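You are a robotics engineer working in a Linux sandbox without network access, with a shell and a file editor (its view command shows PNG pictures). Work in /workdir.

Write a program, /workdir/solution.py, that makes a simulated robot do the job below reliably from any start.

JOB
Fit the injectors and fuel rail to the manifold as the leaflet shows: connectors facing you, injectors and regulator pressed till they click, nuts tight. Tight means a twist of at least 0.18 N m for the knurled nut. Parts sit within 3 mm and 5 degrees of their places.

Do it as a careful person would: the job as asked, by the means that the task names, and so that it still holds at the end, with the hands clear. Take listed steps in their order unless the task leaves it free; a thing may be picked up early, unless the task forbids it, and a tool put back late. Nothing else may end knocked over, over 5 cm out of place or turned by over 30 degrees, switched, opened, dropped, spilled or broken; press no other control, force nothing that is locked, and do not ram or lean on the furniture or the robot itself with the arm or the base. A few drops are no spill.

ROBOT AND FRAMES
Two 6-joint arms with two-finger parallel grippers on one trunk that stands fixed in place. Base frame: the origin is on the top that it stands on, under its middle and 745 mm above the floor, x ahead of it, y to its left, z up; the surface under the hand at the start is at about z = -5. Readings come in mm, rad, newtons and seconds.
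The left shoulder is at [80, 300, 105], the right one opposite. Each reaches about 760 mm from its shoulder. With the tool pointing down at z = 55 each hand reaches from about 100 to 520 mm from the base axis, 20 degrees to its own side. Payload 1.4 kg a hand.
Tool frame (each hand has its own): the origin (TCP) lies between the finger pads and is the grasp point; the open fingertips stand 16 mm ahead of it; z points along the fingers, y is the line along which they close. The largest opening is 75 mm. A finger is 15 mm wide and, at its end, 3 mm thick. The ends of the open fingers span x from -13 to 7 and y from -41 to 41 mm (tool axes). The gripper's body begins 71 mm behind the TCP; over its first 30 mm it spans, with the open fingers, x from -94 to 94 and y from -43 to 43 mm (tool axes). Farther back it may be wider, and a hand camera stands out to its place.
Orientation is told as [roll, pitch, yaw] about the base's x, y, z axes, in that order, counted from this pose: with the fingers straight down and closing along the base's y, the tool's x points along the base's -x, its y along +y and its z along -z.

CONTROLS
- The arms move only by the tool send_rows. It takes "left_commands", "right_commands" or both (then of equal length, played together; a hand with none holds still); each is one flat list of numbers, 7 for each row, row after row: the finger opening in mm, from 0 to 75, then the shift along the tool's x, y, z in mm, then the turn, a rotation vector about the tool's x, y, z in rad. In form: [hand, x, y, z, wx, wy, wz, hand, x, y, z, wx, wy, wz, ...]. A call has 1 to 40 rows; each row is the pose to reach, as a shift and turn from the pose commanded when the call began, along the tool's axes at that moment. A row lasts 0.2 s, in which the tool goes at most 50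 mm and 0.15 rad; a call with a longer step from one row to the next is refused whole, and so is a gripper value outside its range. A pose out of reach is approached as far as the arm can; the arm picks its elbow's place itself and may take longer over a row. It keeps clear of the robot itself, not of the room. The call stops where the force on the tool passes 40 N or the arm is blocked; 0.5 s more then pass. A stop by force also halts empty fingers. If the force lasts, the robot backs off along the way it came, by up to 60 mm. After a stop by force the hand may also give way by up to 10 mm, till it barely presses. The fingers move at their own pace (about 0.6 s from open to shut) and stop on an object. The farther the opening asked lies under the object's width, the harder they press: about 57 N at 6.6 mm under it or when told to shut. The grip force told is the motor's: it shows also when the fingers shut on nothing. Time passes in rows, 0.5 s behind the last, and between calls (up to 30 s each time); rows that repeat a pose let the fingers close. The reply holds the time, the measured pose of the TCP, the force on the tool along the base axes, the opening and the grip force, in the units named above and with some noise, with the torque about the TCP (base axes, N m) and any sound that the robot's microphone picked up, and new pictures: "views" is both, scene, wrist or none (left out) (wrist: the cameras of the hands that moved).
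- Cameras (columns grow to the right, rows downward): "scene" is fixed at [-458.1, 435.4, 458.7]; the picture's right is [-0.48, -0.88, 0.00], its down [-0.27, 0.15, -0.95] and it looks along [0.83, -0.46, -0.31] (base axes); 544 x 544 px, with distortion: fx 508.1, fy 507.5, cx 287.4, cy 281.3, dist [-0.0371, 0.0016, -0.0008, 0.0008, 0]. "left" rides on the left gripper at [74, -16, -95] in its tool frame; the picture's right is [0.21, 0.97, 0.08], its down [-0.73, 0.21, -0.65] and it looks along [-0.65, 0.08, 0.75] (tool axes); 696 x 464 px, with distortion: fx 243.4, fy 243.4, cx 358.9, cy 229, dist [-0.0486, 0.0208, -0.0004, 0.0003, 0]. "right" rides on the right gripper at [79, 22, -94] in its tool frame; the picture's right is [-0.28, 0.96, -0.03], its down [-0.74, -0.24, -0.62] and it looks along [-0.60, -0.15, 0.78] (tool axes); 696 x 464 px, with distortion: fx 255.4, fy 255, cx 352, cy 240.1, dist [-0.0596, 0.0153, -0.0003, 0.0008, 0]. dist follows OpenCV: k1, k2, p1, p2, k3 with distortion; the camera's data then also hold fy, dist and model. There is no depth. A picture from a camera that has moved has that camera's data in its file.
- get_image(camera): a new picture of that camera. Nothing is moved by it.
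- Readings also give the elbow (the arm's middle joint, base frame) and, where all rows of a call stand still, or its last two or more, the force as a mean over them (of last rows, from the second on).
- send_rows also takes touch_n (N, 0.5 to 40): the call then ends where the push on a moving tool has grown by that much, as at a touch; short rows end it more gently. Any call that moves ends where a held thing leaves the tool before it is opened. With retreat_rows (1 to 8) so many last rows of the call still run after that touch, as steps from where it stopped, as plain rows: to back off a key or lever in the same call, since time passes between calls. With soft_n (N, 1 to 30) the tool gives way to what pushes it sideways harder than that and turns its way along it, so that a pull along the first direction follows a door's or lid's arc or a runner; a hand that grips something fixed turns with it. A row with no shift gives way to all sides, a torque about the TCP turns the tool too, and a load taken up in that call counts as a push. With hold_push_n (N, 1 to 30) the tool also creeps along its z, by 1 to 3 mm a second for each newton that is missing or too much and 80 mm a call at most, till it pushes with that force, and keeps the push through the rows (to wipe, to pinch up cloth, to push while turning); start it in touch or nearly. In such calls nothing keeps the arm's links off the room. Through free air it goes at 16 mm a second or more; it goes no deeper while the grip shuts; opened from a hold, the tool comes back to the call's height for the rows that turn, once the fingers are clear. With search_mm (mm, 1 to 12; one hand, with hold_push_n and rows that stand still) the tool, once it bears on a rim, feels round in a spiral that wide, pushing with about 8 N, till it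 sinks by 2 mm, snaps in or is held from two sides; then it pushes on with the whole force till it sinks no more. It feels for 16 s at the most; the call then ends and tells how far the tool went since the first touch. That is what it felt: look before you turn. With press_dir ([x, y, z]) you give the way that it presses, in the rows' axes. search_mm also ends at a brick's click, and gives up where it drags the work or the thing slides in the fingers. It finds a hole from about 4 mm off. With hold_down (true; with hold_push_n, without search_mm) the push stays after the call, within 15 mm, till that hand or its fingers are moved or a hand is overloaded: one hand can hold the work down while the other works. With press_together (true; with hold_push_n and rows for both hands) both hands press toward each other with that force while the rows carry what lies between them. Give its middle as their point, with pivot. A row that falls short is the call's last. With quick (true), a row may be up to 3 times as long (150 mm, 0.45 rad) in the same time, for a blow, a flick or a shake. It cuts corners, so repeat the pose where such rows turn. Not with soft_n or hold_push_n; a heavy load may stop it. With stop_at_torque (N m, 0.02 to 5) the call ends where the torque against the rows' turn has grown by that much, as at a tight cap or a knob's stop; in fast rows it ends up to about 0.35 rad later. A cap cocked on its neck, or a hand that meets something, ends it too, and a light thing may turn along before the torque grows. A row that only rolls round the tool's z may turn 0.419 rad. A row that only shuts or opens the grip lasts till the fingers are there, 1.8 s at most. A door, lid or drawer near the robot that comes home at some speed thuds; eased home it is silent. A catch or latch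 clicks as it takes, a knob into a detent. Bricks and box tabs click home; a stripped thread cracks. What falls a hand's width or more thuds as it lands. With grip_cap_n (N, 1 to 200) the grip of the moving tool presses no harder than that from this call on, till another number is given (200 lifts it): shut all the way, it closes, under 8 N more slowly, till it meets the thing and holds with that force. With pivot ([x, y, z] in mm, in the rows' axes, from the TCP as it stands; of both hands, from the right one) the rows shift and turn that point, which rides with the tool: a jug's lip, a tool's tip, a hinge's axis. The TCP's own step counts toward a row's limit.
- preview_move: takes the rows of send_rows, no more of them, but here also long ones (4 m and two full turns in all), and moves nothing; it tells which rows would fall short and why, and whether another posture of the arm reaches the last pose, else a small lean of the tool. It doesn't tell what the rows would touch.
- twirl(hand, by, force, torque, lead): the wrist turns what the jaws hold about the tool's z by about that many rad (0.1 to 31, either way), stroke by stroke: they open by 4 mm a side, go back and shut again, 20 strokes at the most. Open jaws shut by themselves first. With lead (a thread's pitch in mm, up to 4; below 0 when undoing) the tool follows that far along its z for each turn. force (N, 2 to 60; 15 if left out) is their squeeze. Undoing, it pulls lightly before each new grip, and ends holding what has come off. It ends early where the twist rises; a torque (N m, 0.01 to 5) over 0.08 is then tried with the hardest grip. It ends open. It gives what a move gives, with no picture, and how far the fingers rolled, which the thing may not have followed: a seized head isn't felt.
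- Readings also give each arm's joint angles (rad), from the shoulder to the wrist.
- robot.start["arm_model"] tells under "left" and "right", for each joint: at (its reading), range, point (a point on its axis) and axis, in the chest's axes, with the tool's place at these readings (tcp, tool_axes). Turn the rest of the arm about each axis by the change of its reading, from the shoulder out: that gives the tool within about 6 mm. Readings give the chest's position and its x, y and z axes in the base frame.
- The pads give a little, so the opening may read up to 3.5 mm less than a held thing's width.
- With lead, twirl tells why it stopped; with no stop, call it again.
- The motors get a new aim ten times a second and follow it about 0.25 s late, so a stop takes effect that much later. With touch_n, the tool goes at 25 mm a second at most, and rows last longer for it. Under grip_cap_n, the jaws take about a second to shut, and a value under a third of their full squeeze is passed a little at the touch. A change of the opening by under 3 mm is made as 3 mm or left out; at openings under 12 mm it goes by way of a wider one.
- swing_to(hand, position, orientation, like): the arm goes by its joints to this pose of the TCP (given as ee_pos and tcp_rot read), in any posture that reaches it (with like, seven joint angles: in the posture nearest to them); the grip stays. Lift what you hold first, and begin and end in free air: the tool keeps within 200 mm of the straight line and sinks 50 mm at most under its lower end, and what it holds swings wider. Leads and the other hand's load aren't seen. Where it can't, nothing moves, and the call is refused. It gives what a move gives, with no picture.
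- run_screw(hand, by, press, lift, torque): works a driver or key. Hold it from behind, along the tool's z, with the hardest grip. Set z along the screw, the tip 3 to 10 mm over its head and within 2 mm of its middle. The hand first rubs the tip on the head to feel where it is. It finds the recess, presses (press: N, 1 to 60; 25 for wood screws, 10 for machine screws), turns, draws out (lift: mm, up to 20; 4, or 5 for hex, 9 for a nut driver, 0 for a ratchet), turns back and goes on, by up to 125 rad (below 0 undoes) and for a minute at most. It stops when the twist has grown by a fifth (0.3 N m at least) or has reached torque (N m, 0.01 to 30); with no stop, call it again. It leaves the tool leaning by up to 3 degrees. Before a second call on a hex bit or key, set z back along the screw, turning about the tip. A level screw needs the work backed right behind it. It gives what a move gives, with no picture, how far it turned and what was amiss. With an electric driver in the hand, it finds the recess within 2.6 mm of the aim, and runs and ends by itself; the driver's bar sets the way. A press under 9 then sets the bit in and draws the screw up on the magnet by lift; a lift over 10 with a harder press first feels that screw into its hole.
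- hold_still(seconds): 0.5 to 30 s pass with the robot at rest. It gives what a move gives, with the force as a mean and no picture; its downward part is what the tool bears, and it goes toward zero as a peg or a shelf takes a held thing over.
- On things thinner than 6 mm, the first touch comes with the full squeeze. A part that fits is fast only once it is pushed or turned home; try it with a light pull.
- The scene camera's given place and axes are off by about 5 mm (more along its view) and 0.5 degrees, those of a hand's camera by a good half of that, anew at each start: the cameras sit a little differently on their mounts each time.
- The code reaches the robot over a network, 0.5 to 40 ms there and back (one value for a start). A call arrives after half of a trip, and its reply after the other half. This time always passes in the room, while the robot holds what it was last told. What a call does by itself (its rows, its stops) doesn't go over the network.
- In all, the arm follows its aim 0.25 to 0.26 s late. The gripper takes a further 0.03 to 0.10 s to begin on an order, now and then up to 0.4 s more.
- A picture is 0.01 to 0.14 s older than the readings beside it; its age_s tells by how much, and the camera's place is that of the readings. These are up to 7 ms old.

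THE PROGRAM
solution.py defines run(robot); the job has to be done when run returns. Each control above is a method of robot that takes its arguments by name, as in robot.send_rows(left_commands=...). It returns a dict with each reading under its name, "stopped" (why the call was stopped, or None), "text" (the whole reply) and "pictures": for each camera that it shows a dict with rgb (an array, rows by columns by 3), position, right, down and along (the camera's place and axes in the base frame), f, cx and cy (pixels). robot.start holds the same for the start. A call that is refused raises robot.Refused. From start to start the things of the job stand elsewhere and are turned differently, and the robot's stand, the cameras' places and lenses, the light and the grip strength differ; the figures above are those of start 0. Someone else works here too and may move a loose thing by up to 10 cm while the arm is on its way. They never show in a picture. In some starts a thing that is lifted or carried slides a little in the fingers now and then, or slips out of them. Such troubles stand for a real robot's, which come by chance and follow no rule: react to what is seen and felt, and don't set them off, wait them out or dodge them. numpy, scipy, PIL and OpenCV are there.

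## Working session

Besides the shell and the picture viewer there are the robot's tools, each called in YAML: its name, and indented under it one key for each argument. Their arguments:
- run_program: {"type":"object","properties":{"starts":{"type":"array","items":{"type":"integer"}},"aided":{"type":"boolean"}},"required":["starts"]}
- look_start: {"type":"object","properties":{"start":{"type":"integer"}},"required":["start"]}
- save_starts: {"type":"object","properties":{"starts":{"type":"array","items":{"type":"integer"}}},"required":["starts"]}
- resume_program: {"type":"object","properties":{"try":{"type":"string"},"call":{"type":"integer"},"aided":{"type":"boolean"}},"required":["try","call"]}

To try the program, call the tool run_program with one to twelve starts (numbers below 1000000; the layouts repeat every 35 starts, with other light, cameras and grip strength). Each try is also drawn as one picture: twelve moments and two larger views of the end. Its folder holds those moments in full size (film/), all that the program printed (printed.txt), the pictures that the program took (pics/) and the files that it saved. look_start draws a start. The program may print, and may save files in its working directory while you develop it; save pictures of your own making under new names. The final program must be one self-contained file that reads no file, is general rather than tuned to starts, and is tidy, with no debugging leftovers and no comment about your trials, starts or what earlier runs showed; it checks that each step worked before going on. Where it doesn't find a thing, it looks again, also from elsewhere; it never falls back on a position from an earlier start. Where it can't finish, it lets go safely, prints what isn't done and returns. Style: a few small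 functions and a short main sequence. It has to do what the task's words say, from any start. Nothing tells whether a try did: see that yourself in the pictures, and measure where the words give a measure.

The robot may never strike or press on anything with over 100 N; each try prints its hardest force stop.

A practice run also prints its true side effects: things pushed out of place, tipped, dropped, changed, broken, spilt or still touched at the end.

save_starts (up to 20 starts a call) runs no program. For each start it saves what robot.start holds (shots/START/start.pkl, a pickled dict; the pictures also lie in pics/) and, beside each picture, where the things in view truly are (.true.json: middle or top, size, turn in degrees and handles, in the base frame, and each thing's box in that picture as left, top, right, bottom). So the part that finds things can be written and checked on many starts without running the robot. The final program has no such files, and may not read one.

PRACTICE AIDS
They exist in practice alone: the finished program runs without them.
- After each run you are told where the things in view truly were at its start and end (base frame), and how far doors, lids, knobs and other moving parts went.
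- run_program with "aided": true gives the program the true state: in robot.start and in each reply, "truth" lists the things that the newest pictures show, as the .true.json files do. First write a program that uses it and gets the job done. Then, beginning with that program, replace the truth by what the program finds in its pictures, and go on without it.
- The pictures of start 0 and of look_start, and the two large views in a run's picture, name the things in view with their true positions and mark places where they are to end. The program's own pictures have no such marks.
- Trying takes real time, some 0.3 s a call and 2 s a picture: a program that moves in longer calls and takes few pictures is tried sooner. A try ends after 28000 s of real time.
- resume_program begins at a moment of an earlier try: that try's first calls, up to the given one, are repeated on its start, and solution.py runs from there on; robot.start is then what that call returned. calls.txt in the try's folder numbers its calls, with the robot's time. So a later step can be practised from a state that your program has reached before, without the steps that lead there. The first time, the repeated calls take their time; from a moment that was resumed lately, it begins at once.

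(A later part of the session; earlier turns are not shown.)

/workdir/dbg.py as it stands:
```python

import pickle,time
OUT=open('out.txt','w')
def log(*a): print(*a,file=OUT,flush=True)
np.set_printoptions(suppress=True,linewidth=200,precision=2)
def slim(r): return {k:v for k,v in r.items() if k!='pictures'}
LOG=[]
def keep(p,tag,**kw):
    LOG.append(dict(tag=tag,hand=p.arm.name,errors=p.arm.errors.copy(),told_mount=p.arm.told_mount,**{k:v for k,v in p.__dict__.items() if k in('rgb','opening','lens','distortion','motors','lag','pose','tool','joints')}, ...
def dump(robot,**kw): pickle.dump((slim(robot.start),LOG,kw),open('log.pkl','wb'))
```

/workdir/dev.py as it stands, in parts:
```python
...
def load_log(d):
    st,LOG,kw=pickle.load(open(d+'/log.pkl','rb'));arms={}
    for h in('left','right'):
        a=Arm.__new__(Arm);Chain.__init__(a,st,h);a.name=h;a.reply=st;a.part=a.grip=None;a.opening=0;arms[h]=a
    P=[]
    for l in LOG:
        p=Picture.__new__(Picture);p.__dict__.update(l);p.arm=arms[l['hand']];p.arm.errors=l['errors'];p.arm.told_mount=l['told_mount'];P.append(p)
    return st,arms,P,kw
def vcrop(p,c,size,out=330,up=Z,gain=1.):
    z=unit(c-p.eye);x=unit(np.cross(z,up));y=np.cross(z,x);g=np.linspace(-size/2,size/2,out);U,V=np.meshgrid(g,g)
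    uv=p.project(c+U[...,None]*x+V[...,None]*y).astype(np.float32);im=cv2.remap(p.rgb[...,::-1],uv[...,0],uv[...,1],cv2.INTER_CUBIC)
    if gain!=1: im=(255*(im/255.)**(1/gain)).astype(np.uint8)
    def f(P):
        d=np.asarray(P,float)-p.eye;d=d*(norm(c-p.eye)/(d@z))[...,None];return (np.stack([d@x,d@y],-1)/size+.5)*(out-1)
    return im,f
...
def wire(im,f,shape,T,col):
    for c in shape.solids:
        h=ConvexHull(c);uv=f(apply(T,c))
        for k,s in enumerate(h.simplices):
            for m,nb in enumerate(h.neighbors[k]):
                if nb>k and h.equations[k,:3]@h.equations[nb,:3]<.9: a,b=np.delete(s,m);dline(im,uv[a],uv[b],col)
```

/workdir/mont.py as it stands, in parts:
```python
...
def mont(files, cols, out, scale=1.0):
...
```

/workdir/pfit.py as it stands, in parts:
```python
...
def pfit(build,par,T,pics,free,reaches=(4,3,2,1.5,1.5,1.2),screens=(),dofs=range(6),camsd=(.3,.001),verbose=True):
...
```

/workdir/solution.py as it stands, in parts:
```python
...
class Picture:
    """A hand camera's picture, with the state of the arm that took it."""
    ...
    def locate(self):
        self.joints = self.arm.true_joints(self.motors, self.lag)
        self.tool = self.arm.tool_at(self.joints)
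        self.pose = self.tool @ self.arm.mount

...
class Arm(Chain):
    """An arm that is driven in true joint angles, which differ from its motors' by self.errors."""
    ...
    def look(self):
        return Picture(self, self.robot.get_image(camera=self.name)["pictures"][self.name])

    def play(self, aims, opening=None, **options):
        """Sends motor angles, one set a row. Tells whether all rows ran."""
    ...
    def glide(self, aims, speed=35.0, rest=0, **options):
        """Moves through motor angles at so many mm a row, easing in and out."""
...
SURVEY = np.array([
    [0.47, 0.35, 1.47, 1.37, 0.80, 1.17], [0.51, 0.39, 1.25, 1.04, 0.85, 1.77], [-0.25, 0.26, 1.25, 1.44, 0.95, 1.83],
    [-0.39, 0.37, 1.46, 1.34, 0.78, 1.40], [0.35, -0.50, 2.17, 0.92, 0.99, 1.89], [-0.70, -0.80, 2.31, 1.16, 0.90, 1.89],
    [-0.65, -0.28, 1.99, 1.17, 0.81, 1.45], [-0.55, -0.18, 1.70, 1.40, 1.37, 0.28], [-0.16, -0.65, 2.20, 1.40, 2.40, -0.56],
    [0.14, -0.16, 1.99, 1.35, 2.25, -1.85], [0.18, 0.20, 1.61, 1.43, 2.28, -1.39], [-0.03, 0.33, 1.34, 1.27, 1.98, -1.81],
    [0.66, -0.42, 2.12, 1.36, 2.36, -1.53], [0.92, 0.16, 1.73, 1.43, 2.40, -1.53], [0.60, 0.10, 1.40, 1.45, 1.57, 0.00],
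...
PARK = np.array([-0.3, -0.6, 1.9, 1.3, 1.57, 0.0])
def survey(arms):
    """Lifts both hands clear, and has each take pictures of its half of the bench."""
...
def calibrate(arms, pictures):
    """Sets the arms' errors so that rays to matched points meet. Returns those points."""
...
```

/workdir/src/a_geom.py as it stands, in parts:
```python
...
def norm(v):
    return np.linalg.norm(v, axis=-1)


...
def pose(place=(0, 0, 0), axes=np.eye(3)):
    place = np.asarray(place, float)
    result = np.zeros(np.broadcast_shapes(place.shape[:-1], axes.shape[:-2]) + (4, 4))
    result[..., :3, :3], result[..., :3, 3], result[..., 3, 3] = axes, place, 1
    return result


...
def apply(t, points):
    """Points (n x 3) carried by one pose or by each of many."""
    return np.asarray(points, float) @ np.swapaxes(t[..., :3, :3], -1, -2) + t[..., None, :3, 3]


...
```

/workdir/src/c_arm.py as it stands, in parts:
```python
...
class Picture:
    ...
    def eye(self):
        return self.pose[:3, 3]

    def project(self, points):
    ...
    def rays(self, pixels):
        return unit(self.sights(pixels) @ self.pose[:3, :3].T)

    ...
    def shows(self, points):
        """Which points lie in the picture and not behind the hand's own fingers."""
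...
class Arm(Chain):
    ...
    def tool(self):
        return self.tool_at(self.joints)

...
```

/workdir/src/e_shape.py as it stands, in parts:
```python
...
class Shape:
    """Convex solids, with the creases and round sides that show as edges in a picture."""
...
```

View /workdir/v/a.png

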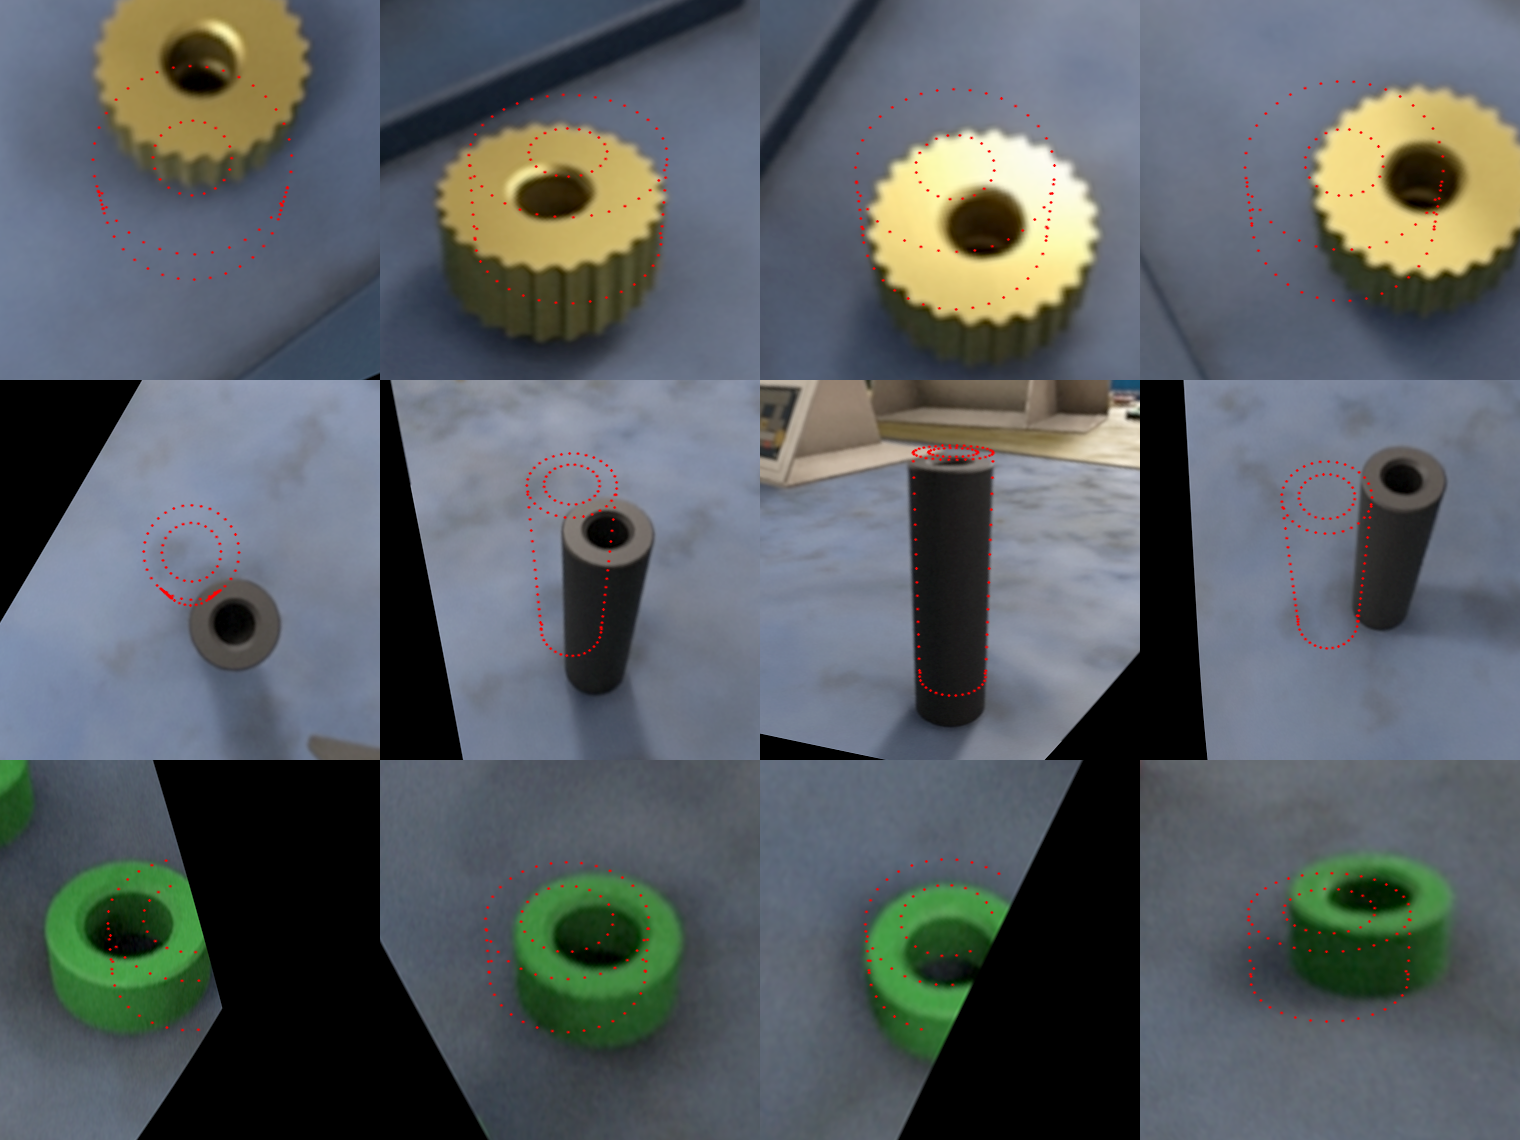

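View /workdir/v/b.png

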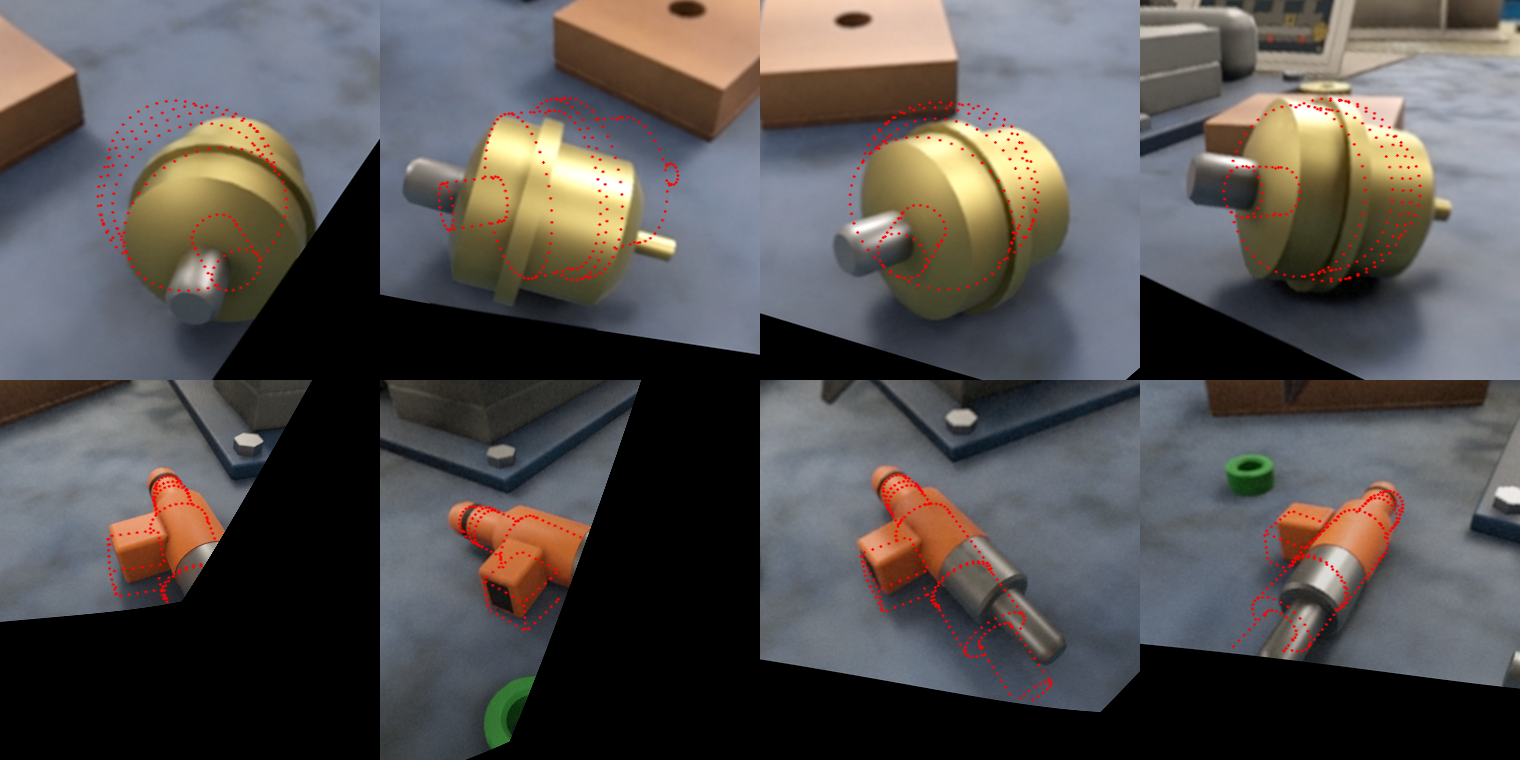

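```bash
cd /workdir && cat > m3.py <<'EOF'
from pfit import *
st,arms,P,kw=load_log('runs/009_start1')
for t in st['truth']: print(t['name'],t['centre'],t['size'],t['yaw'],t['tilt'])
def tri(obs):
    A=np.zeros((3,3));b=np.zeros(3)
    for e,d in obs: M=np.eye(3)-np.outer(d,d);A+=M;b+=M@e
    c=np.linalg.solve(A,b);return c,np.array([norm(np.cross(c-e,d)) for e,d in obs])
def blob(c,test,R=22):
    obs=[];hs=[]
    for p in P:
        if norm(p.eye-c)>330 or not p.shows(c+np.array([[0,0,0],[20,0,0],[-20,0,0],[0,20,0],[0,-20,0.]])).all(): continue
        m=test(p.lab).astype(np.uint8);n,lab,stt,cen=cv2.connectedComponentsWithStats(m);u=p.project(c);d=norm(cen-u);d[0]=1e9;d[stt[:,4]<40]=1e9;k=d.argmin()
        if d[k]<R*250/norm(p.eye-c): obs.append((p.eye,p.rays(cen[k])[0]));hs.append(p.hand[0])
    r,e=tri(obs);print(c,r-c,e,''.join(hs))
blob(np.array([462,-227,3.5]),lambda l:l[...,2]>8)
for c in([407,311,1],[186,238,1],[111,-56,1]): blob(np.array(c,float),lambda l:l[...,1]<-14)
pts=kw['pts'];b=pts[(abs(pts[:,2])<20)&(pts[:,0]>0)&(pts[:,0]<600)&(abs(pts[:,1])<600)]
A=np.c_[b[:,:2]/100,np.ones(len(b))];w=np.ones(len(b))
for _ in range(20): c=np.linalg.lstsq(A*w[:,None],b[:,2]*w,rcond=None)[0];w=1/(1+((b[:,2]-A@c)/1.5)**2)
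print('bench plane',c,len(b))
EOF
python m3.py
```

```text
injector seal [407.0, 311.0, 1.0] [21.0, 21.0, 10.0] -155.0 0
injector seal [186.0, 238.0, 1.0] [21.0, 21.0, 10.0] 130.0 0
injector seal [111.0, -56.0, 1.0] [21.0, 21.0, 10.0] -12.0 0
injector seal [251.0, 224.0, 1.0] [21.0, 21.0, 10.0] 132.0 0
fuel rail [248.0, -72.0, 20.0] [344.0, 54.0, 49.0] -80.0 0
rail spacer [495.0, -430.0, 30.0] [20.0, 20.0, 69.0] -70.0 0
rail spacer [517.0, -23.0, 30.0] [20.0, 20.0, 69.0] 126.0 0
orange injector [144.0, 318.0, 5.0] [21.0, 35.0, 92.0] 10.0 90
orange injector [107.0, 166.0, 5.0] [21.0, 35.0, 92.0] 137.0 90
orange injector [223.0, 158.0, 5.0] [21.0, 35.0, 92.0] 106.0 90
orange injector [311.0, -59.0, 9.0] [21.0, 35.0, 92.0] 177.0 90
knurled nut [462.0, -227.0, 3.0] [27.0, 27.0, 16.0] 24.0 0
pressure regulator [304.0, -335.0, 16.0] [42.0, 42.0, 60.0] 32.0 104
injector stand [372.0, 261.0, 10.0] [177.0, 42.0, 29.0] -43.0 0
regulator stand [384.0, -275.0, 6.0] [63.0, 63.0, 21.0] -67.0 0
leaflet [632.0, 56.0, 127.0] [415.0, 190.0, 262.0] -81.0 0
[ 462.  -227.     3.5] [ -6.55 -10.     5.44] [1.49 1.29 1.78 0.9  0.52 0.59 3.64 3.88 0.69 2.22 0.54 0.77 2.19 0.52 1.19] rrrrrrrrrrrrrrr
[407. 311.   1.] [ 6.45 -7.77  6.64] [1.08 1.58 2.26] lll
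[186. 238.   1.] [ 5.26 -3.24  5.08] [0.58 0.34 0.52] lll
[111. -56.   1.] [-1.33  0.3   5.11] [0.57 0.43 0.55 0.6  0.73] rrrll
bench plane [-0.25 -0.38 -1.47] 4066
```

```bash
cd /workdir && cat > p7.py <<'EOF'
def run(robot):
    arms=[Arm(robot,h) for h in('left','right')]
    truth=[]
    gi=robot.get_image
    first=[Picture(a,robot.start['pictures'][a.name]) for a in arms]
    pics=survey(arms);pts=calibrate(arms,pics)
    for p in first: p.locate();keep(p,'first')
    for p in pics: keep(p,'cal')
    for a in arms:
        a.glide([SURVEY[-1]],rest=1)
        for w in(75,40,20):
            a.play([a.aim]*2,opening=w);keep(a.look(),'open')
        a.glide([PARK])
    dump(robot,pts=pts,scene=robot.start['pictures']['scene'])
EOF
cat src/*.py dbg.py p7.py > solution.py
```

```text
(no output)
```

run_program:
  starts: [0,2,3,4,5,6,7,8,9,10,11,12]
  aided: true

```text
start 0: the program ran to its end; ended at 132 s after 88 calls; force stops 0; side effects: none; picture: runs/011_start0/film.png
truly, at the start (base frame, mm): injector seal middle [333.0, 358.0, 0.0], turned 176.0 degrees; injector seal middle [126.0, 192.0, 0.0], turned 102.0 degrees; injector seal middle [185.0, 193.0, 0.0], turned 114.0 degrees; injector seal middle [415.0, -319.0, 0.0], turned -49.0 degrees; fuel rail middle [306.0, -70.0, 20.0], turned -78.0 degrees; rail spacer middle [252.0, -164.0, 30.0], turned 75.0 degrees; rail spacer middle [637.0, -324.0, 30.0], turned -104.0 degrees; orange injector middle [373.0, 116.0, 10.0], turned 101.0 degrees; orange injector middle [305.0, 146.0, 5.0], turned -57.0 degrees; orange injector middle [207.0, 115.0, 5.0], turned 143.0 degrees; orange injector middle [465.0, 182.0, 5.0], turned -74.0 degrees; knurled nut middle [514.0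, 337.0, 3.0], turned 77.0 degrees; knurled nut middle [470.0, -247.0, 3.0], turned -52.0 degrees; pressure regulator middle [530.0, -444.0, 15.0], turned 3.0 degrees; injector stand middle [377.0, 227.0, 10.0], turned -79.0 degrees; regulator stand middle [364.0, -390.0, 6.0], turned -20.0 degrees
truly, at the end (base frame, mm): injector seal middle [333.0, 358.0, 0.0], turned 176.0 degrees; injector seal middle [126.0, 192.0, 0.0], turned 102.0 degrees; injector seal middle [185.0, 193.0, 0.0], turned 114.0 degrees; injector seal middle [415.0, -319.0, 0.0], turned -49.0 degrees; fuel rail middle [306.0, -70.0, 20.0], turned -78.0 degrees; rail spacer middle [252.0, -164.0, 30.0], turned 75.0 degrees; rail spacer middle [637.0, -324.0, 30.0], turned -104.0 degrees; orange injector middle [373.0, 116.0, 10.0], turned 101.0 degrees; orange injector middle [305.0, 146.0, 5.0], turned -57.0 degrees; orange injector middle [207.0, 115.0, 5.0], turned 143.0 degrees; orange injector middle [465.0, 182.0, 5.0], turned -74.0 degrees; knurled nut middle [514.0, 337.0, 3.0], turned 77.0 degrees; knurled nut middle [470.0, -247.0, 3.0], turned -52.0 degrees; pressure regulator middle [530.0, -444.0, 15.0], turned 3.0 degrees; regulator stand middle [364.0, -390.0, 6.0], turned -20.0 degrees; injector stand middle [377.0, 227.0, 10.0], turned -79.0 degrees

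start 2: the program ran to its end; ended at 129 s after 88 calls; force stops 0; side effects: none; picture: runs/011_start2/film.png
truly, at the start (base frame, mm): injector seal middle [456.0, -427.0, 3.0], turned -168.0 degrees; injector seal middle [281.0, 96.0, 3.0], turned 157.0 degrees; injector seal middle [326.0, -190.0, 3.0], turned -46.0 degrees; injector seal middle [260.0, 132.0, 3.0], turned -85.0 degrees; fuel rail middle [190.0, -264.0, 22.0], turned 94.0 degrees; rail spacer middle [297.0, -261.0, 32.0], turned 141.0 degrees; rail spacer middle [450.0, -489.0, 32.0], turned 147.0 degrees; orange injector middle [382.0, -10.0, 14.0], turned 98.0 degrees; orange injector middle [181.0, -7.0, 7.0], turned 63.0 degrees; orange injector middle [444.0, 99.0, 7.0], turned 171.0 degrees; orange injector middle [465.0, 1.0, 18.0], turned -71.0 degrees; knurled nut middle [437.0, 244.0, 5.0], turned 33.0 degrees; knurled nut middle [196.0, 209.0, 5.0], turned -49.0 degrees; pressure regulator middle [192.0, -506.0, 17.0], turned -53.0 degrees; injector stand middle [369.0, 148.0, 12.0], turned -84.0 degrees; leaflet middle [456.0, 559.0, 127.0], turned -174.0 degrees
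truly, at the end (base frame, mm): injector seal middle [456.0, -427.0, 3.0], turned -168.0 degrees; injector seal middle [281.0, 96.0, 3.0], turned 157.0 degrees; injector seal middle [326.0, -190.0, 3.0], turned -46.0 degrees; injector seal middle [260.0, 132.0, 3.0], turned -85.0 degrees; fuel rail middle [190.0, -264.0, 22.0], turned 94.0 degrees; rail spacer middle [297.0, -261.0, 32.0], turned 141.0 degrees; rail spacer middle [450.0, -489.0, 32.0], turned 147.0 degrees; orange injector middle [382.0, -10.0, 14.0], turned 98.0 degrees; orange injector middle [181.0, -7.0, 7.0], turned 63.0 degrees; orange injector middle [444.0, 99.0, 7.0], turned 171.0 degrees; orange injector middle [465.0, 1.0, 18.0], turned -71.0 degrees; knurled nut middle [437.0, 244.0, 5.0], turned 33.0 degrees; knurled nut middle [196.0, 209.0, 5.0], turned -49.0 degrees; pressure regulator middle [192.0, -506.0, 17.0], turned -53.0 degrees; regulator stand middle [338.0, -490.0, 8.0], turned -58.0 degrees; injector stand middle [369.0, 148.0, 12.0], turned -84.0 degrees

start 3: the program ran to its end; ended at 127 s after 88 calls; force stops 0; side effects: none; picture: runs/011_start3/film.png
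truly, at the start (base frame, mm): injector seal middle [496.0, 181.0, 0.0], turned 42.0 degrees; injector seal middle [313.0, 237.0, 0.0], turned 61.0 degrees; injector seal middle [155.0, 363.0, 0.0], turned 7.0 degrees; injector seal middle [568.0, 234.0, 0.0], turned 5.0 degrees; fuel rail middle [297.0, -23.0, 19.0], turned -118.0 degrees; rail spacer middle [181.0, -243.0, 26.0], turned 171.0 degrees; rail spacer middle [335.0, -210.0, 26.0], turned -171.0 degrees; orange injector middle [410.0, 450.0, 4.0], turned 41.0 degrees; orange injector middle [268.0, 318.0, 4.0], turned -71.0 degrees; orange injector middle [324.0, 208.0, 4.0], turned -84.0 degrees; orange injector middle [615.0, 360.0, 4.0], turned 136.0 degrees; knurled nut middle [427.0, -317.0, 2.0], turned 8.0 degrees; knurled nut middle [156.0, -186.0, 2.0], turned -130.0 degrees; injector stand middle [432.0, 246.0, 14.0], turned -107.0 degrees; leaflet middle [640.0, -39.0, 134.0], turned -93.0 degrees
truly, at the end (base frame, mm): injector seal middle [496.0, 181.0, 0.0], turned 42.0 degrees; injector seal middle [313.0, 237.0, 0.0], turned 61.0 degrees; injector seal middle [155.0, 363.0, 0.0], turned 7.0 degrees; injector seal middle [568.0, 234.0, 0.0], turned 5.0 degrees; fuel rail middle [297.0, -23.0, 19.0], turned -118.0 degrees; rail spacer middle [181.0, -243.0, 26.0], turned 171.0 degrees; rail spacer middle [335.0, -210.0, 26.0], turned -171.0 degrees; orange injector middle [410.0, 450.0, 4.0], turned 41.0 degrees; orange injector middle [268.0, 318.0, 4.0], turned -71.0 degrees; orange injector middle [324.0, 208.0, 4.0], turned -84.0 degrees; orange injector middle [615.0, 360.0, 4.0], turned 136.0 degrees; knurled nut middle [427.0, -317.0, 2.0], turned 8.0 degrees; pressure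 regulator middle [171.0, -42.0, 13.0], turned -85.0 degrees; regulator stand middle [258.0, -217.0, 4.0], turned -55.0 degrees; injector stand middle [432.0, 246.0, 14.0], turned -107.0 degrees

start 4: the program ran to its end; ended at 130 s after 88 calls; force stops 0; side effects: none; picture: runs/011_start4/film.png
truly, at the start (base frame, mm): injector seal middle [410.0, -310.0, -4.0], turned -164.0 degrees; injector seal middle [443.0, 121.0, -4.0], turned 47.0 degrees; injector seal middle [237.0, 34.0, -4.0], turned -133.0 degrees; fuel rail middle [206.0, -195.0, 13.0], turned -82.0 degrees; rail spacer middle [476.0, -285.0, 22.0], turned -92.0 degrees; rail spacer middle [434.0, -440.0, 22.0], turned 135.0 degrees; orange injector middle [538.0, 290.0, 0.0], turned 62.0 degrees; orange injector middle [261.0, -56.0, 0.0], turned -167.0 degrees; orange injector middle [107.0, 71.0, 0.0], turned -54.0 degrees; orange injector middle [448.0, 255.0, 0.0], turned 7.0 degrees; knurled nut middle [266.0, -481.0, -2.0], turned 91.0 degrees; pressure regulator middle [561.0, -364.0, 9.0], turned -20.0 degrees; regulator stand middle [363.0, -370.0, 19.0], turned 66.0 degrees; injector stand middle [323.0, 255.0, 4.0], turned -86.0 degrees; leaflet middle [632.0, 1.0, 131.0], turned -78.0 degrees; leaflet middle [392.0, 665.0, 131.0], turned -171.0 degrees
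truly, at the end (base frame, mm): injector seal middle [410.0, -310.0, -4.0], turned -164.0 degrees; injector seal middle [443.0, 121.0, -4.0], turned 47.0 degrees; injector seal middle [237.0, 34.0, -4.0], turned -133.0 degrees; fuel rail middle [206.0, -195.0, 13.0], turned -82.0 degrees; rail spacer middle [476.0, -285.0, 22.0], turned -92.0 degrees; rail spacer middle [434.0, -440.0, 22.0], turned 135.0 degrees; orange injector middle [538.0, 290.0, 0.0], turned 62.0 degrees; orange injector middle [261.0, -56.0, 0.0], turned -167.0 degrees; orange injector middle [107.0, 71.0, 0.0], turned -54.0 degrees; orange injector middle [448.0, 255.0, 0.0], turned 7.0 degrees; knurled nut middle [266.0, -481.0, -2.0], turned 91.0 degrees; pressure regulator middle [561.0, -364.0, 9.0], turned -20.0 degrees; regulator stand middle [363.0, -370.0, 19.0], turned 66.0 degrees; injector stand middle [323.0, 255.0, 4.0], turned -86.0 degrees; leaflet middle [392.0, 665.0, 131.0], turned -171.0 degrees

start 5: the program ran to its end; ended at 132 s after 88 calls; force stops 0; side effects: none; picture: runs/011_start5/film.png
truly, at the start (base frame, mm): injector seal middle [166.0, 204.0, -2.0], turned -6.0 degrees; injector seal middle [346.0, -172.0, -2.0], turned 82.0 degrees; injector seal middle [420.0, 438.0, -2.0], turned -68.0 degrees; injector seal middle [106.0, -96.0, -2.0], turned -58.0 degrees; fuel rail middle [268.0, 82.0, 18.0], turned -104.0 degrees; rail spacer middle [443.0, -244.0, 28.0], turned 147.0 degrees; rail spacer middle [359.0, -122.0, 28.0], turned 102.0 degrees; orange injector middle [385.0, 349.0, 3.0], turned 164.0 degrees; orange injector middle [563.0, 368.0, 3.0], turned 114.0 degrees; orange injector middle [305.0, 359.0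, 3.0], turned -111.0 degrees; knurled nut middle [388.0, 407.0, 1.0], turned -66.0 degrees; knurled nut middle [547.0, 508.0, 1.0], turned 38.0 degrees; pressure regulator middle [157.0, 58.0, 13.0], turned 38.0 degrees; injector stand middle [481.0, 368.0, 8.0], turned -110.0 degrees; regulator stand middle [244.0, -199.0, 3.0], turned -119.0 degrees; leaflet middle [650.0, 45.0, 133.0], turned -96.0 degrees
truly, at the end (base frame, mm): injector seal middle [166.0, 204.0, -2.0], turned -6.0 degrees; injector seal middle [346.0, -172.0, -2.0], turned 82.0 degrees; injector seal middle [420.0, 438.0, -2.0], turned -68.0 degrees; injector seal middle [106.0, -96.0, -2.0], turned -58.0 degrees; fuel rail middle [268.0, 82.0, 18.0], turned -104.0 degrees; rail spacer middle [443.0, -244.0, 28.0], turned 147.0 degrees; rail spacer middle [359.0, -122.0, 28.0], turned 102.0 degrees; orange injector middle [385.0, 349.0, 3.0], turned 164.0 degrees; orange injector middle [563.0, 368.0, 3.0], turned 114.0 degrees; orange injector middle [305.0, 359.0, 3.0], turned -111.0 degrees; knurled nut middle [388.0, 407.0, 1.0], turned -66.0 degrees; knurled nut middle [547.0, 508.0, 1.0], turned 38.0 degrees; pressure regulator middle [157.0, 58.0, 13.0], turned 38.0 degrees; regulator stand middle [244.0, -199.0, 3.0], turned -119.0 degrees; injector stand middle [481.0, 368.0, 8.0], turned -110.0 degrees

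start 6: the program ran to its end; ended at 131 s after 88 calls; force stops 0; side effects: none; picture: runs/011_start6/film.png
truly, at the start (base frame, mm): injector seal middle [564.0, 113.0, 4.0], turned 168.0 degrees; injector seal middle [480.0, 237.0, 4.0], turned -19.0 degrees; injector seal middle [497.0, -321.0, 4.0], turned 149.0 degrees; injector seal middle [232.0, 261.0, 4.0], turned 135.0 degrees; fuel rail middle [252.0, -177.0, 23.0], turned -88.0 degrees; rail spacer middle [444.0, -361.0, 32.0], turned 146.0 degrees; rail spacer middle [419.0, -302.0, 32.0], turned 36.0 degrees; orange injector middle [513.0, 129.0, 8.0], turned 70.0 degrees; orange injector middle [259.0, 63.0, 8.0], turned -169.0 degrees; orange injector middle [338.0, -63.0, 16.0], turned -23.0 degrees; orange injector middle [122.0, 88.0, 8.0], turned 134.0 degrees; knurled nut middle [141.0, 25.0, 6.0], turned -139.0 degrees; knurled nut middle [548.0, -304.0, 6.0], turned 84.0 degrees; pressure regulator middle [263.0, -440.0, 18.0], turned -113.0 degrees; injector stand middle [379.0, 217.0, 13.0], turned -56.0 degrees; regulator stand middle [357.0, -418.0, 9.0], turned -94.0 degrees
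truly, at the end (base frame, mm): injector seal middle [564.0, 113.0, 4.0], turned 168.0 degrees; injector seal middle [480.0, 237.0, 4.0], turned -19.0 degrees; injector seal middle [497.0, -321.0, 4.0], turned 149.0 degrees; fuel rail middle [252.0, -177.0, 23.0], turned -88.0 degrees; rail spacer middle [444.0, -361.0, 32.0], turned 146.0 degrees; rail spacer middle [419.0, -302.0, 32.0], turned 36.0 degrees; orange injector middle [513.0, 129.0, 8.0], turned 70.0 degrees; orange injector middle [259.0, 63.0, 8.0], turned -169.0 degrees; orange injector middle [338.0, -63.0, 16.0], turned -23.0 degrees; orange injector middle [122.0, 88.0, 8.0], turned 134.0 degrees; knurled nut middle [548.0, -304.0, 6.0], turned 84.0 degrees; pressure regulator middle [263.0, -440.0, 18.0], turned -113.0 degrees; regulator stand middle [357.0, -418.0, 9.0], turned -94.0 degrees; injector stand middle [379.0, 217.0, 13.0], turned -56.0 degrees; leaflet middle [384.0, 649.0, 141.0], turned -168.0 degrees

start 7: the program ran to its end; ended at 128 s after 88 calls; force stops 0; side effects: none; picture: runs/011_start7/film.png
truly, at the start (base frame, mm): injector seal middle [241.0, -385.0, 1.0], turned -132.0 degrees; injector seal middle [506.0, -354.0, 1.0], turned 119.0 degrees; injector seal middle [255.0, 269.0, 1.0], turned -153.0 degrees; injector seal middle [257.0, 108.0, 1.0], turned -86.0 degrees; fuel rail middle [263.0, -73.0, 18.0], turned -94.0 degrees; rail spacer middle [570.0, -330.0, 27.0], turned -141.0 degrees; rail spacer middle [239.0, -289.0, 27.0], turned -127.0 degrees; orange injector middle [289.0, 422.0, 5.0], turned -153.0 degrees; orange injector middle [167.0, 360.0, 5.0], turned 120.0 degrees; orange injector middle [425.0, 278.0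, 5.0], turned -174.0 degrees; orange injector middle [431.0, -7.0, 45.0], turned -62.0 degrees; knurled nut middle [482.0, 187.0, 3.0], turned 128.0 degrees; knurled nut middle [274.0, 196.0, 3.0], turned 40.0 degrees; pressure regulator middle [404.0, -298.0, 14.0], turned -151.0 degrees; regulator stand middle [360.0, -337.0, 24.0], turned -65.0 degrees; injector stand middle [347.0, 337.0, 9.0], turned -121.0 degrees
truly, at the end (base frame, mm): injector seal middle [241.0, -385.0, 1.0], turned -132.0 degrees; injector seal middle [506.0, -354.0, 1.0], turned 119.0 degrees; injector seal middle [255.0, 269.0, 1.0], turned -153.0 degrees; injector seal middle [257.0, 108.0, 1.0], turned -86.0 degrees; fuel rail middle [263.0, -73.0, 18.0], turned -94.0 degrees; rail spacer middle [570.0, -330.0, 27.0], turned -141.0 degrees; rail spacer middle [239.0, -289.0, 27.0], turned -127.0 degrees; orange injector middle [289.0, 422.0, 5.0], turned -153.0 degrees; orange injector middle [167.0, 360.0, 5.0], turned 120.0 degrees; orange injector middle [425.0, 278.0, 5.0], turned -174.0 degrees; orange injector middle [431.0, -7.0, 45.0], turned -62.0 degrees; knurled nut middle [482.0, 187.0, 3.0], turned 128.0 degrees; knurled nut middle [274.0, 196.0, 3.0], turned 40.0 degrees; pressure regulator middle [404.0, -298.0, 14.0], turned -151.0 degrees; regulator stand middle [360.0, -337.0, 24.0], turned -65.0 degrees; injector stand middle [347.0, 337.0, 9.0], turned -121.0 degrees

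start 8: the program ran to its end; ended at 128 s after 88 calls; force stops 0; side effects: none; picture: runs/011_start8/film.png
truly, at the start (base frame, mm): injector seal middle [319.0, -13.0, 5.0], turned 160.0 degrees; injector seal middle [288.0, 125.0, 5.0], turned -8.0 degrees; injector seal middle [474.0, -408.0, 5.0], turned -157.0 degrees; injector seal middle [432.0, 288.0, 5.0], turned 148.0 degrees; fuel rail middle [189.0, -127.0, 25.0], turned -66.0 degrees; rail spacer middle [416.0, -441.0, 35.0], turned 165.0 degrees; rail spacer middle [423.0, -239.0, 35.0], turned 150.0 degrees; orange injector middle [311.0, -140.0, 10.0], turned -70.0 degrees; orange injector middle [388.0, 130.0, 55.0], turned 19.0 degrees; knurled nut middle [307.0, 73.0, 8.0], turned -166.0 degrees; knurled nut middle [447.0, -350.0, 8.0], turned 116.0 degrees; pressure regulator middle [601.0, -351.0, 20.0], turned -34.0 degrees; injector stand middle [333.0, 270.0, 15.0], turned -82.0 degrees; regulator stand middle [355.0, -354.0, 10.0], turned -28.0 degrees; leaflet middle [645.0, 54.0, 143.0], turned -73.0 degrees; leaflet middle [418.0, 718.0, 143.0], turned -170.0 degrees
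truly, at the end (base frame, mm): injector seal middle [319.0, -13.0, 5.0], turned 160.0 degrees; injector seal middle [288.0, 125.0, 5.0], turned -8.0 degrees; injector seal middle [474.0, -408.0, 5.0], turned -157.0 degrees; injector seal middle [432.0, 288.0, 5.0], turned 148.0 degrees; fuel rail middle [189.0, -127.0, 25.0], turned -66.0 degrees; rail spacer middle [416.0, -441.0, 35.0], turned 165.0 degrees; rail spacer middle [423.0, -239.0, 35.0], turned 150.0 degrees; orange injector middle [198.0, 187.0, 10.0], turned 162.0 degrees; orange injector middle [311.0, -140.0, 10.0], turned -70.0 degrees; orange injector middle [388.0, 130.0, 55.0], turned 19.0 degrees; orange injector middle [202.0, 341.0, 10.0], turned 173.0 degrees; knurled nut middle [307.0, 73.0, 8.0], turned -166.0 degrees; knurled nut middle [447.0, -350.0, 8.0], turned 116.0 degrees; pressure regulator middle [601.0, -351.0, 20.0], turned -34.0 degrees; regulator stand middle [355.0, -354.0, 10.0], turned -28.0 degrees; injector stand middle [333.0, 270.0, 15.0], turned -82.0 degrees

start 9: the program ran to its end; ended at 130 s after 88 calls; force stops 0; side effects: none; picture: runs/011_start9/film.png
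truly, at the start (base frame, mm): injector seal middle [219.0, 307.0, 1.0], turned 58.0 degrees; injector seal middle [123.0, -236.0, 1.0], turned -125.0 degrees; injector seal middle [497.0, 107.0, 1.0], turned -27.0 degrees; injector seal middle [249.0, 244.0, 1.0], turned -169.0 degrees; fuel rail middle [153.0, -58.0, 18.0], turned -79.0 degrees; rail spacer middle [356.0, -343.0, 27.0], turned 47.0 degrees; rail spacer middle [442.0, -304.0, 27.0], turned -8.0 degrees; orange injector middle [440.0, 346.0, 5.0], turned 124.0 degrees; orange injector middle [370.0, 127.0, 5.0], turned 161.0 degrees; orange injector middle [564.0, 166.0, 5.0], turned -167.0 degrees; orange injector middle [314.0, 162.0, 5.0], turned -78.0 degrees; knurled nut middle [282.0, -478.0, 3.0], turned 176.0 degrees; pressure regulator middle [288.0, -373.0, 14.0], turned 71.0 degrees; injector stand middle [457.0, 213.0, 9.0], turned -99.0 degrees; regulator stand middle [219.0, -316.0, 6.0], turned -111.0 degrees; leaflet middle [627.0, -130.0, 129.0], turned -96.0 degrees
truly, at the end (base frame, mm): injector seal middle [219.0, 307.0, 1.0], turned 58.0 degrees; injector seal middle [123.0, -236.0, 1.0], turned -125.0 degrees; injector seal middle [497.0, 107.0, 1.0], turned -27.0 degrees; injector seal middle [249.0, 244.0, 1.0], turned -169.0 degrees; fuel rail middle [153.0, -58.0, 18.0], turned -79.0 degrees; rail spacer middle [356.0, -343.0, 27.0], turned 47.0 degrees; rail spacer middle [442.0, -304.0, 27.0], turned -8.0 degrees; orange injector middle [440.0, 346.0, 5.0], turned 124.0 degrees; orange injector middle [370.0, 127.0, 5.0], turned 161.0 degrees; orange injector middle [564.0, 166.0, 5.0], turned -167.0 degrees; orange injector middle [314.0, 162.0, 5.0], turned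 -78.0 degrees; knurled nut middle [282.0, -478.0, 3.0], turned 176.0 degrees; pressure regulator middle [288.0, -373.0, 14.0], turned 71.0 degrees; injector stand middle [457.0, 213.0, 9.0], turned -99.0 degrees

start 10: the program ran to its end; ended at 129 s after 88 calls; force stops 0; side effects: none; picture: runs/011_start10/film.png
truly, at the start (base frame, mm): injector seal middle [203.0, -3.0, 2.0], turned 121.0 degrees; injector seal middle [348.0, 354.0, 2.0], turned -108.0 degrees; injector seal middle [429.0, 369.0, 2.0], turned 62.0 degrees; injector seal middle [608.0, -307.0, 2.0], turned 89.0 degrees; fuel rail middle [290.0, -40.0, 21.0], turned -78.0 degrees; rail spacer middle [435.0, -422.0, 32.0], turned 150.0 degrees; rail spacer middle [382.0, -275.0, 32.0], turned 144.0 degrees; orange injector middle [133.0, 57.0, 6.0], turned 32.0 degrees; orange injector middle [351.0, -5.0, 15.0], turned 12.0 degrees; orange injector middle [452.0, 231.0, 6.0], turned -46.0 degrees; orange injector middle [146.0, 224.0, 6.0], turned 129.0 degrees; knurled nut middle [218.0, -188.0, 4.0], turned -131.0 degrees; knurled nut middle [271.0, 197.0, 4.0], turned 59.0 degrees; pressure regulator middle [581.0, -246.0, 17.0], turned -7.0 degrees; regulator stand middle [393.0, -357.0, 7.0], turned -126.0 degrees; injector stand middle [338.0, 237.0, 11.0], turned -67.0 degrees
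truly, at the end (base frame, mm): injector seal middle [203.0, -3.0, 2.0], turned 121.0 degrees; injector seal middle [348.0, 354.0, 2.0], turned -108.0 degrees; injector seal middle [429.0, 369.0, 2.0], turned 62.0 degrees; injector seal middle [608.0, -307.0, 2.0], turned 89.0 degrees; fuel rail middle [290.0, -40.0, 21.0], turned -78.0 degrees; rail spacer middle [435.0, -422.0, 32.0], turned 150.0 degrees; rail spacer middle [382.0, -275.0, 32.0], turned 144.0 degrees; orange injector middle [133.0, 57.0, 6.0], turned 32.0 degrees; orange injector middle [351.0, -5.0, 15.0], turned 12.0 degrees; orange injector middle [452.0, 231.0, 6.0], turned -46.0 degrees; orange injector middle [146.0, 224.0, 6.0], turned 129.0 degrees; knurled nut middle [218.0, -188.0, 4.0], turned -131.0 degrees; knurled nut middle [271.0, 197.0, 4.0], turned 59.0 degrees; pressure regulator middle [581.0, -246.0, 17.0], turned -7.0 degrees; injector stand middle [338.0, 237.0, 11.0], turned -67.0 degrees; regulator stand middle [393.0, -357.0, 7.0], turned -126.0 degrees

start 11: the program ran to its end; ended at 131 s after 88 calls; force stops 0; side effects: none; picture: runs/011_start11/film.png
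truly, at the start (base frame, mm): injector seal middle [125.0, -12.0, -3.0], turned -40.0 degrees; injector seal middle [309.0, 356.0, -3.0], turned -63.0 degrees; injector seal middle [581.0, 409.0, -3.0], turned 28.0 degrees; injector seal middle [440.0, -259.0, -3.0], turned 18.0 degrees; fuel rail middle [297.0, -3.0, 16.0], turned -85.0 degrees; rail spacer middle [391.0, -190.0, 26.0], turned -40.0 degrees; rail spacer middle [223.0, -80.0, 26.0], turned -141.0 degrees; orange injector middle [237.0, 286.0, 2.0], turned 23.0 degrees; orange injector middle [419.0, 267.0, 2.0], turned 179.0 degrees; orange injector middle [526.0, 256.0, 2.0], turned 44.0 degrees; orange injector middle [584.0, 382.0, 2.0], turned 36.0 degrees; knurled nut middle [212.0, 397.0, 0.0], turned -170.0 degrees; knurled nut middle [242.0, -296.0, 0.0], turned -126.0 degrees; pressure regulator middle [460.0, -338.0, 12.0], turned 59.0 degrees; injector stand middle [380.0, 292.0, 6.0], turned -101.0 degrees; regulator stand middle [359.0, -276.0, 2.0], turned -111.0 degrees
truly, at the end (base frame, mm): injector seal middle [309.0, 356.0, -3.0], turned -63.0 degrees; injector seal middle [581.0, 409.0, -3.0], turned 28.0 degrees; injector seal middle [440.0, -259.0, -3.0], turned 18.0 degrees; fuel rail middle [297.0, -3.0, 16.0], turned -85.0 degrees; rail spacer middle [391.0, -190.0, 26.0], turned -40.0 degrees; rail spacer middle [223.0, -80.0, 26.0], turned -141.0 degrees; orange injector middle [237.0, 286.0, 2.0], turned 23.0 degrees; orange injector middle [419.0, 267.0, 2.0], turned 179.0 degrees; orange injector middle [526.0, 256.0, 2.0], turned 44.0 degrees; orange injector middle [584.0, 382.0, 2.0], turned 36.0 degrees; knurled nut middle [212.0, 397.0, 0.0], turned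 -170.0 degrees; knurled nut middle [242.0, -296.0, 0.0], turned -126.0 degrees; pressure regulator middle [460.0, -338.0, 12.0], turned 59.0 degrees; regulator stand middle [359.0, -276.0, 2.0], turned -111.0 degrees; injector stand middle [380.0, 292.0, 6.0], turned -101.0 degrees

start 12: the program ran to its end; ended at 127 s after 88 calls; force stops 0; side effects: none; picture: runs/011_start12/film.png
truly, at the start (base frame, mm): injector seal middle [71.0, 100.0, -4.0], turned -17.0 degrees; injector seal middle [261.0, 211.0, -4.0], turned 63.0 degrees; injector seal middle [184.0, -175.0, -4.0], turned -75.0 degrees; injector seal middle [404.0, -335.0, -4.0], turned -108.0 degrees; fuel rail middle [272.0, -127.0, 15.0], turned -83.0 degrees; rail spacer middle [439.0, -327.0, 24.0], turned 90.0 degrees; rail spacer middle [231.0, -481.0, 24.0], turned 5.0 degrees; orange injector middle [291.0, 100.0, 0.0], turned -43.0 degrees; orange injector middle [461.0, 276.0, 0.0], turned -34.0 degrees; orange injector middle [292.0, -91.0, 0.0], turned 2.0 degrees; orange injector middle [353.0, -182.0, 8.0], turned -176.0 degrees; knurled nut middle [604.0, 99.0, -2.0], turned 177.0 degrees; pressure regulator middle [504.0, -340.0, 10.0], turned 121.0 degrees; injector stand middle [420.0, 153.0, 11.0], turned -50.0 degrees; regulator stand middle [280.0, -418.0, 21.0], turned -73.0 degrees; leaflet middle [644.0, -136.0, 113.0], turned -90.0 degrees
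truly, at the end (base frame, mm): injector seal middle [261.0, 211.0, -4.0], turned 63.0 degrees; injector seal middle [184.0, -175.0, -4.0], turned -75.0 degrees; injector seal middle [404.0, -335.0, -4.0], turned -108.0 degrees; fuel rail middle [272.0, -127.0, 15.0], turned -83.0 degrees; rail spacer middle [439.0, -327.0, 24.0], turned 90.0 degrees; rail spacer middle [231.0, -481.0, 24.0], turned 5.0 degrees; orange injector middle [291.0, 100.0, 0.0], turned -43.0 degrees; orange injector middle [461.0, 276.0, 0.0], turned -34.0 degrees; orange injector middle [292.0, -91.0, 0.0], turned 2.0 degrees; orange injector middle [353.0, -182.0, 8.0], turned -176.0 degrees; knurled nut middle [604.0, 99.0, -2.0], turned 177.0 degrees; knurled nut middle [130.0, -58.0, -2.0], turned -158.0 degrees; pressure regulator middle [504.0, -340.0, 10.0], turned 121.0 degrees; regulator stand middle [280.0, -418.0, 21.0], turned -73.0 degrees; injector stand middle [420.0, 153.0, 11.0], turned -50.0 degrees; leaflet middle [454.0, 645.0, 113.0], turned 179.0 degrees
```

```bash
cd /workdir
cat > f1.py <<'EOF'
from pfit import *
ims=[]
for s in (0,2,3):
    st,arms,P,kw=load_log(f'runs/011_start{s}')
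    for h in arms: print(s,h,np.degrees(arms[h].errors[:6]),arms[h].errors[18:21],np.degrees(arms[h].errors[21:24]),arms[h].errors[24:],arms[h].told_mount[:3,3])
    for p in [p for p in P if p.tag=='open' and p.opening>30]:
        im,f=vcrop(p,apply(p.tool,[[0,0,-10]])[0],125,390,-p.tool[:3,2],1.8)
        for sg in(1,-1): wire(im,f,Shape(FINGER.solids[:1]),p.tool@np.diag([1,sg,1,1])@pose([0,p.opening/2,0]),(0,255,0))
        ims.append(im)
mont(ims,4,'v/a.png')
EOF
python f1.py
```

```text
0 left [ 0.68  0.2  -0.54  0.18 -1.54  1.06] [-1.9   2.66 -1.08] [-0.04 -0.16 -0.06] [-0.05  1.28  0.37] [ 74.66 -16.36 -94.99]
0 right [-1.81  0.46 -0.08  2.98 -1.56  1.24] [ 1.96 -0.33 -3.33] [-0.    0.23  0.03] [ 0.05 -1.28 -0.37] [ 79.21  22.34 -92.8 ]
2 left [ 0.59  0.06 -0.04  0.48 -1.55  1.65] [-2.17  1.1  -0.2 ] [ 0.14  0.2  -0.04] [-0.01  0.46 -0.43] [ 80.39 -17.89 -98.62]
2 right [-0.21  0.25 -0.48  2.8   2.17 -1.23] [-5.39 -1.93  1.68] [ 0.09 -0.    0.01] [ 0.01 -0.46  0.43] [ 79.14  13.7  -92.4 ]
3 left [-0.36 -0.   -0.37  1.45  0.01 -0.83] [-1.48 -2.21 -3.73] [-0.13  0.2   0.06] [ 0.02 -0.69 -0.91] [ 77.68 -16.88 -96.89]
3 right [ 0.66  0.16 -0.68  0.48  0.91 -0.37] [-3.87  2.06 -5.14] [-0.2   0.35 -0.06] [-0.02  0.69  0.91] [ 84.14  18.99 -93.89]
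```

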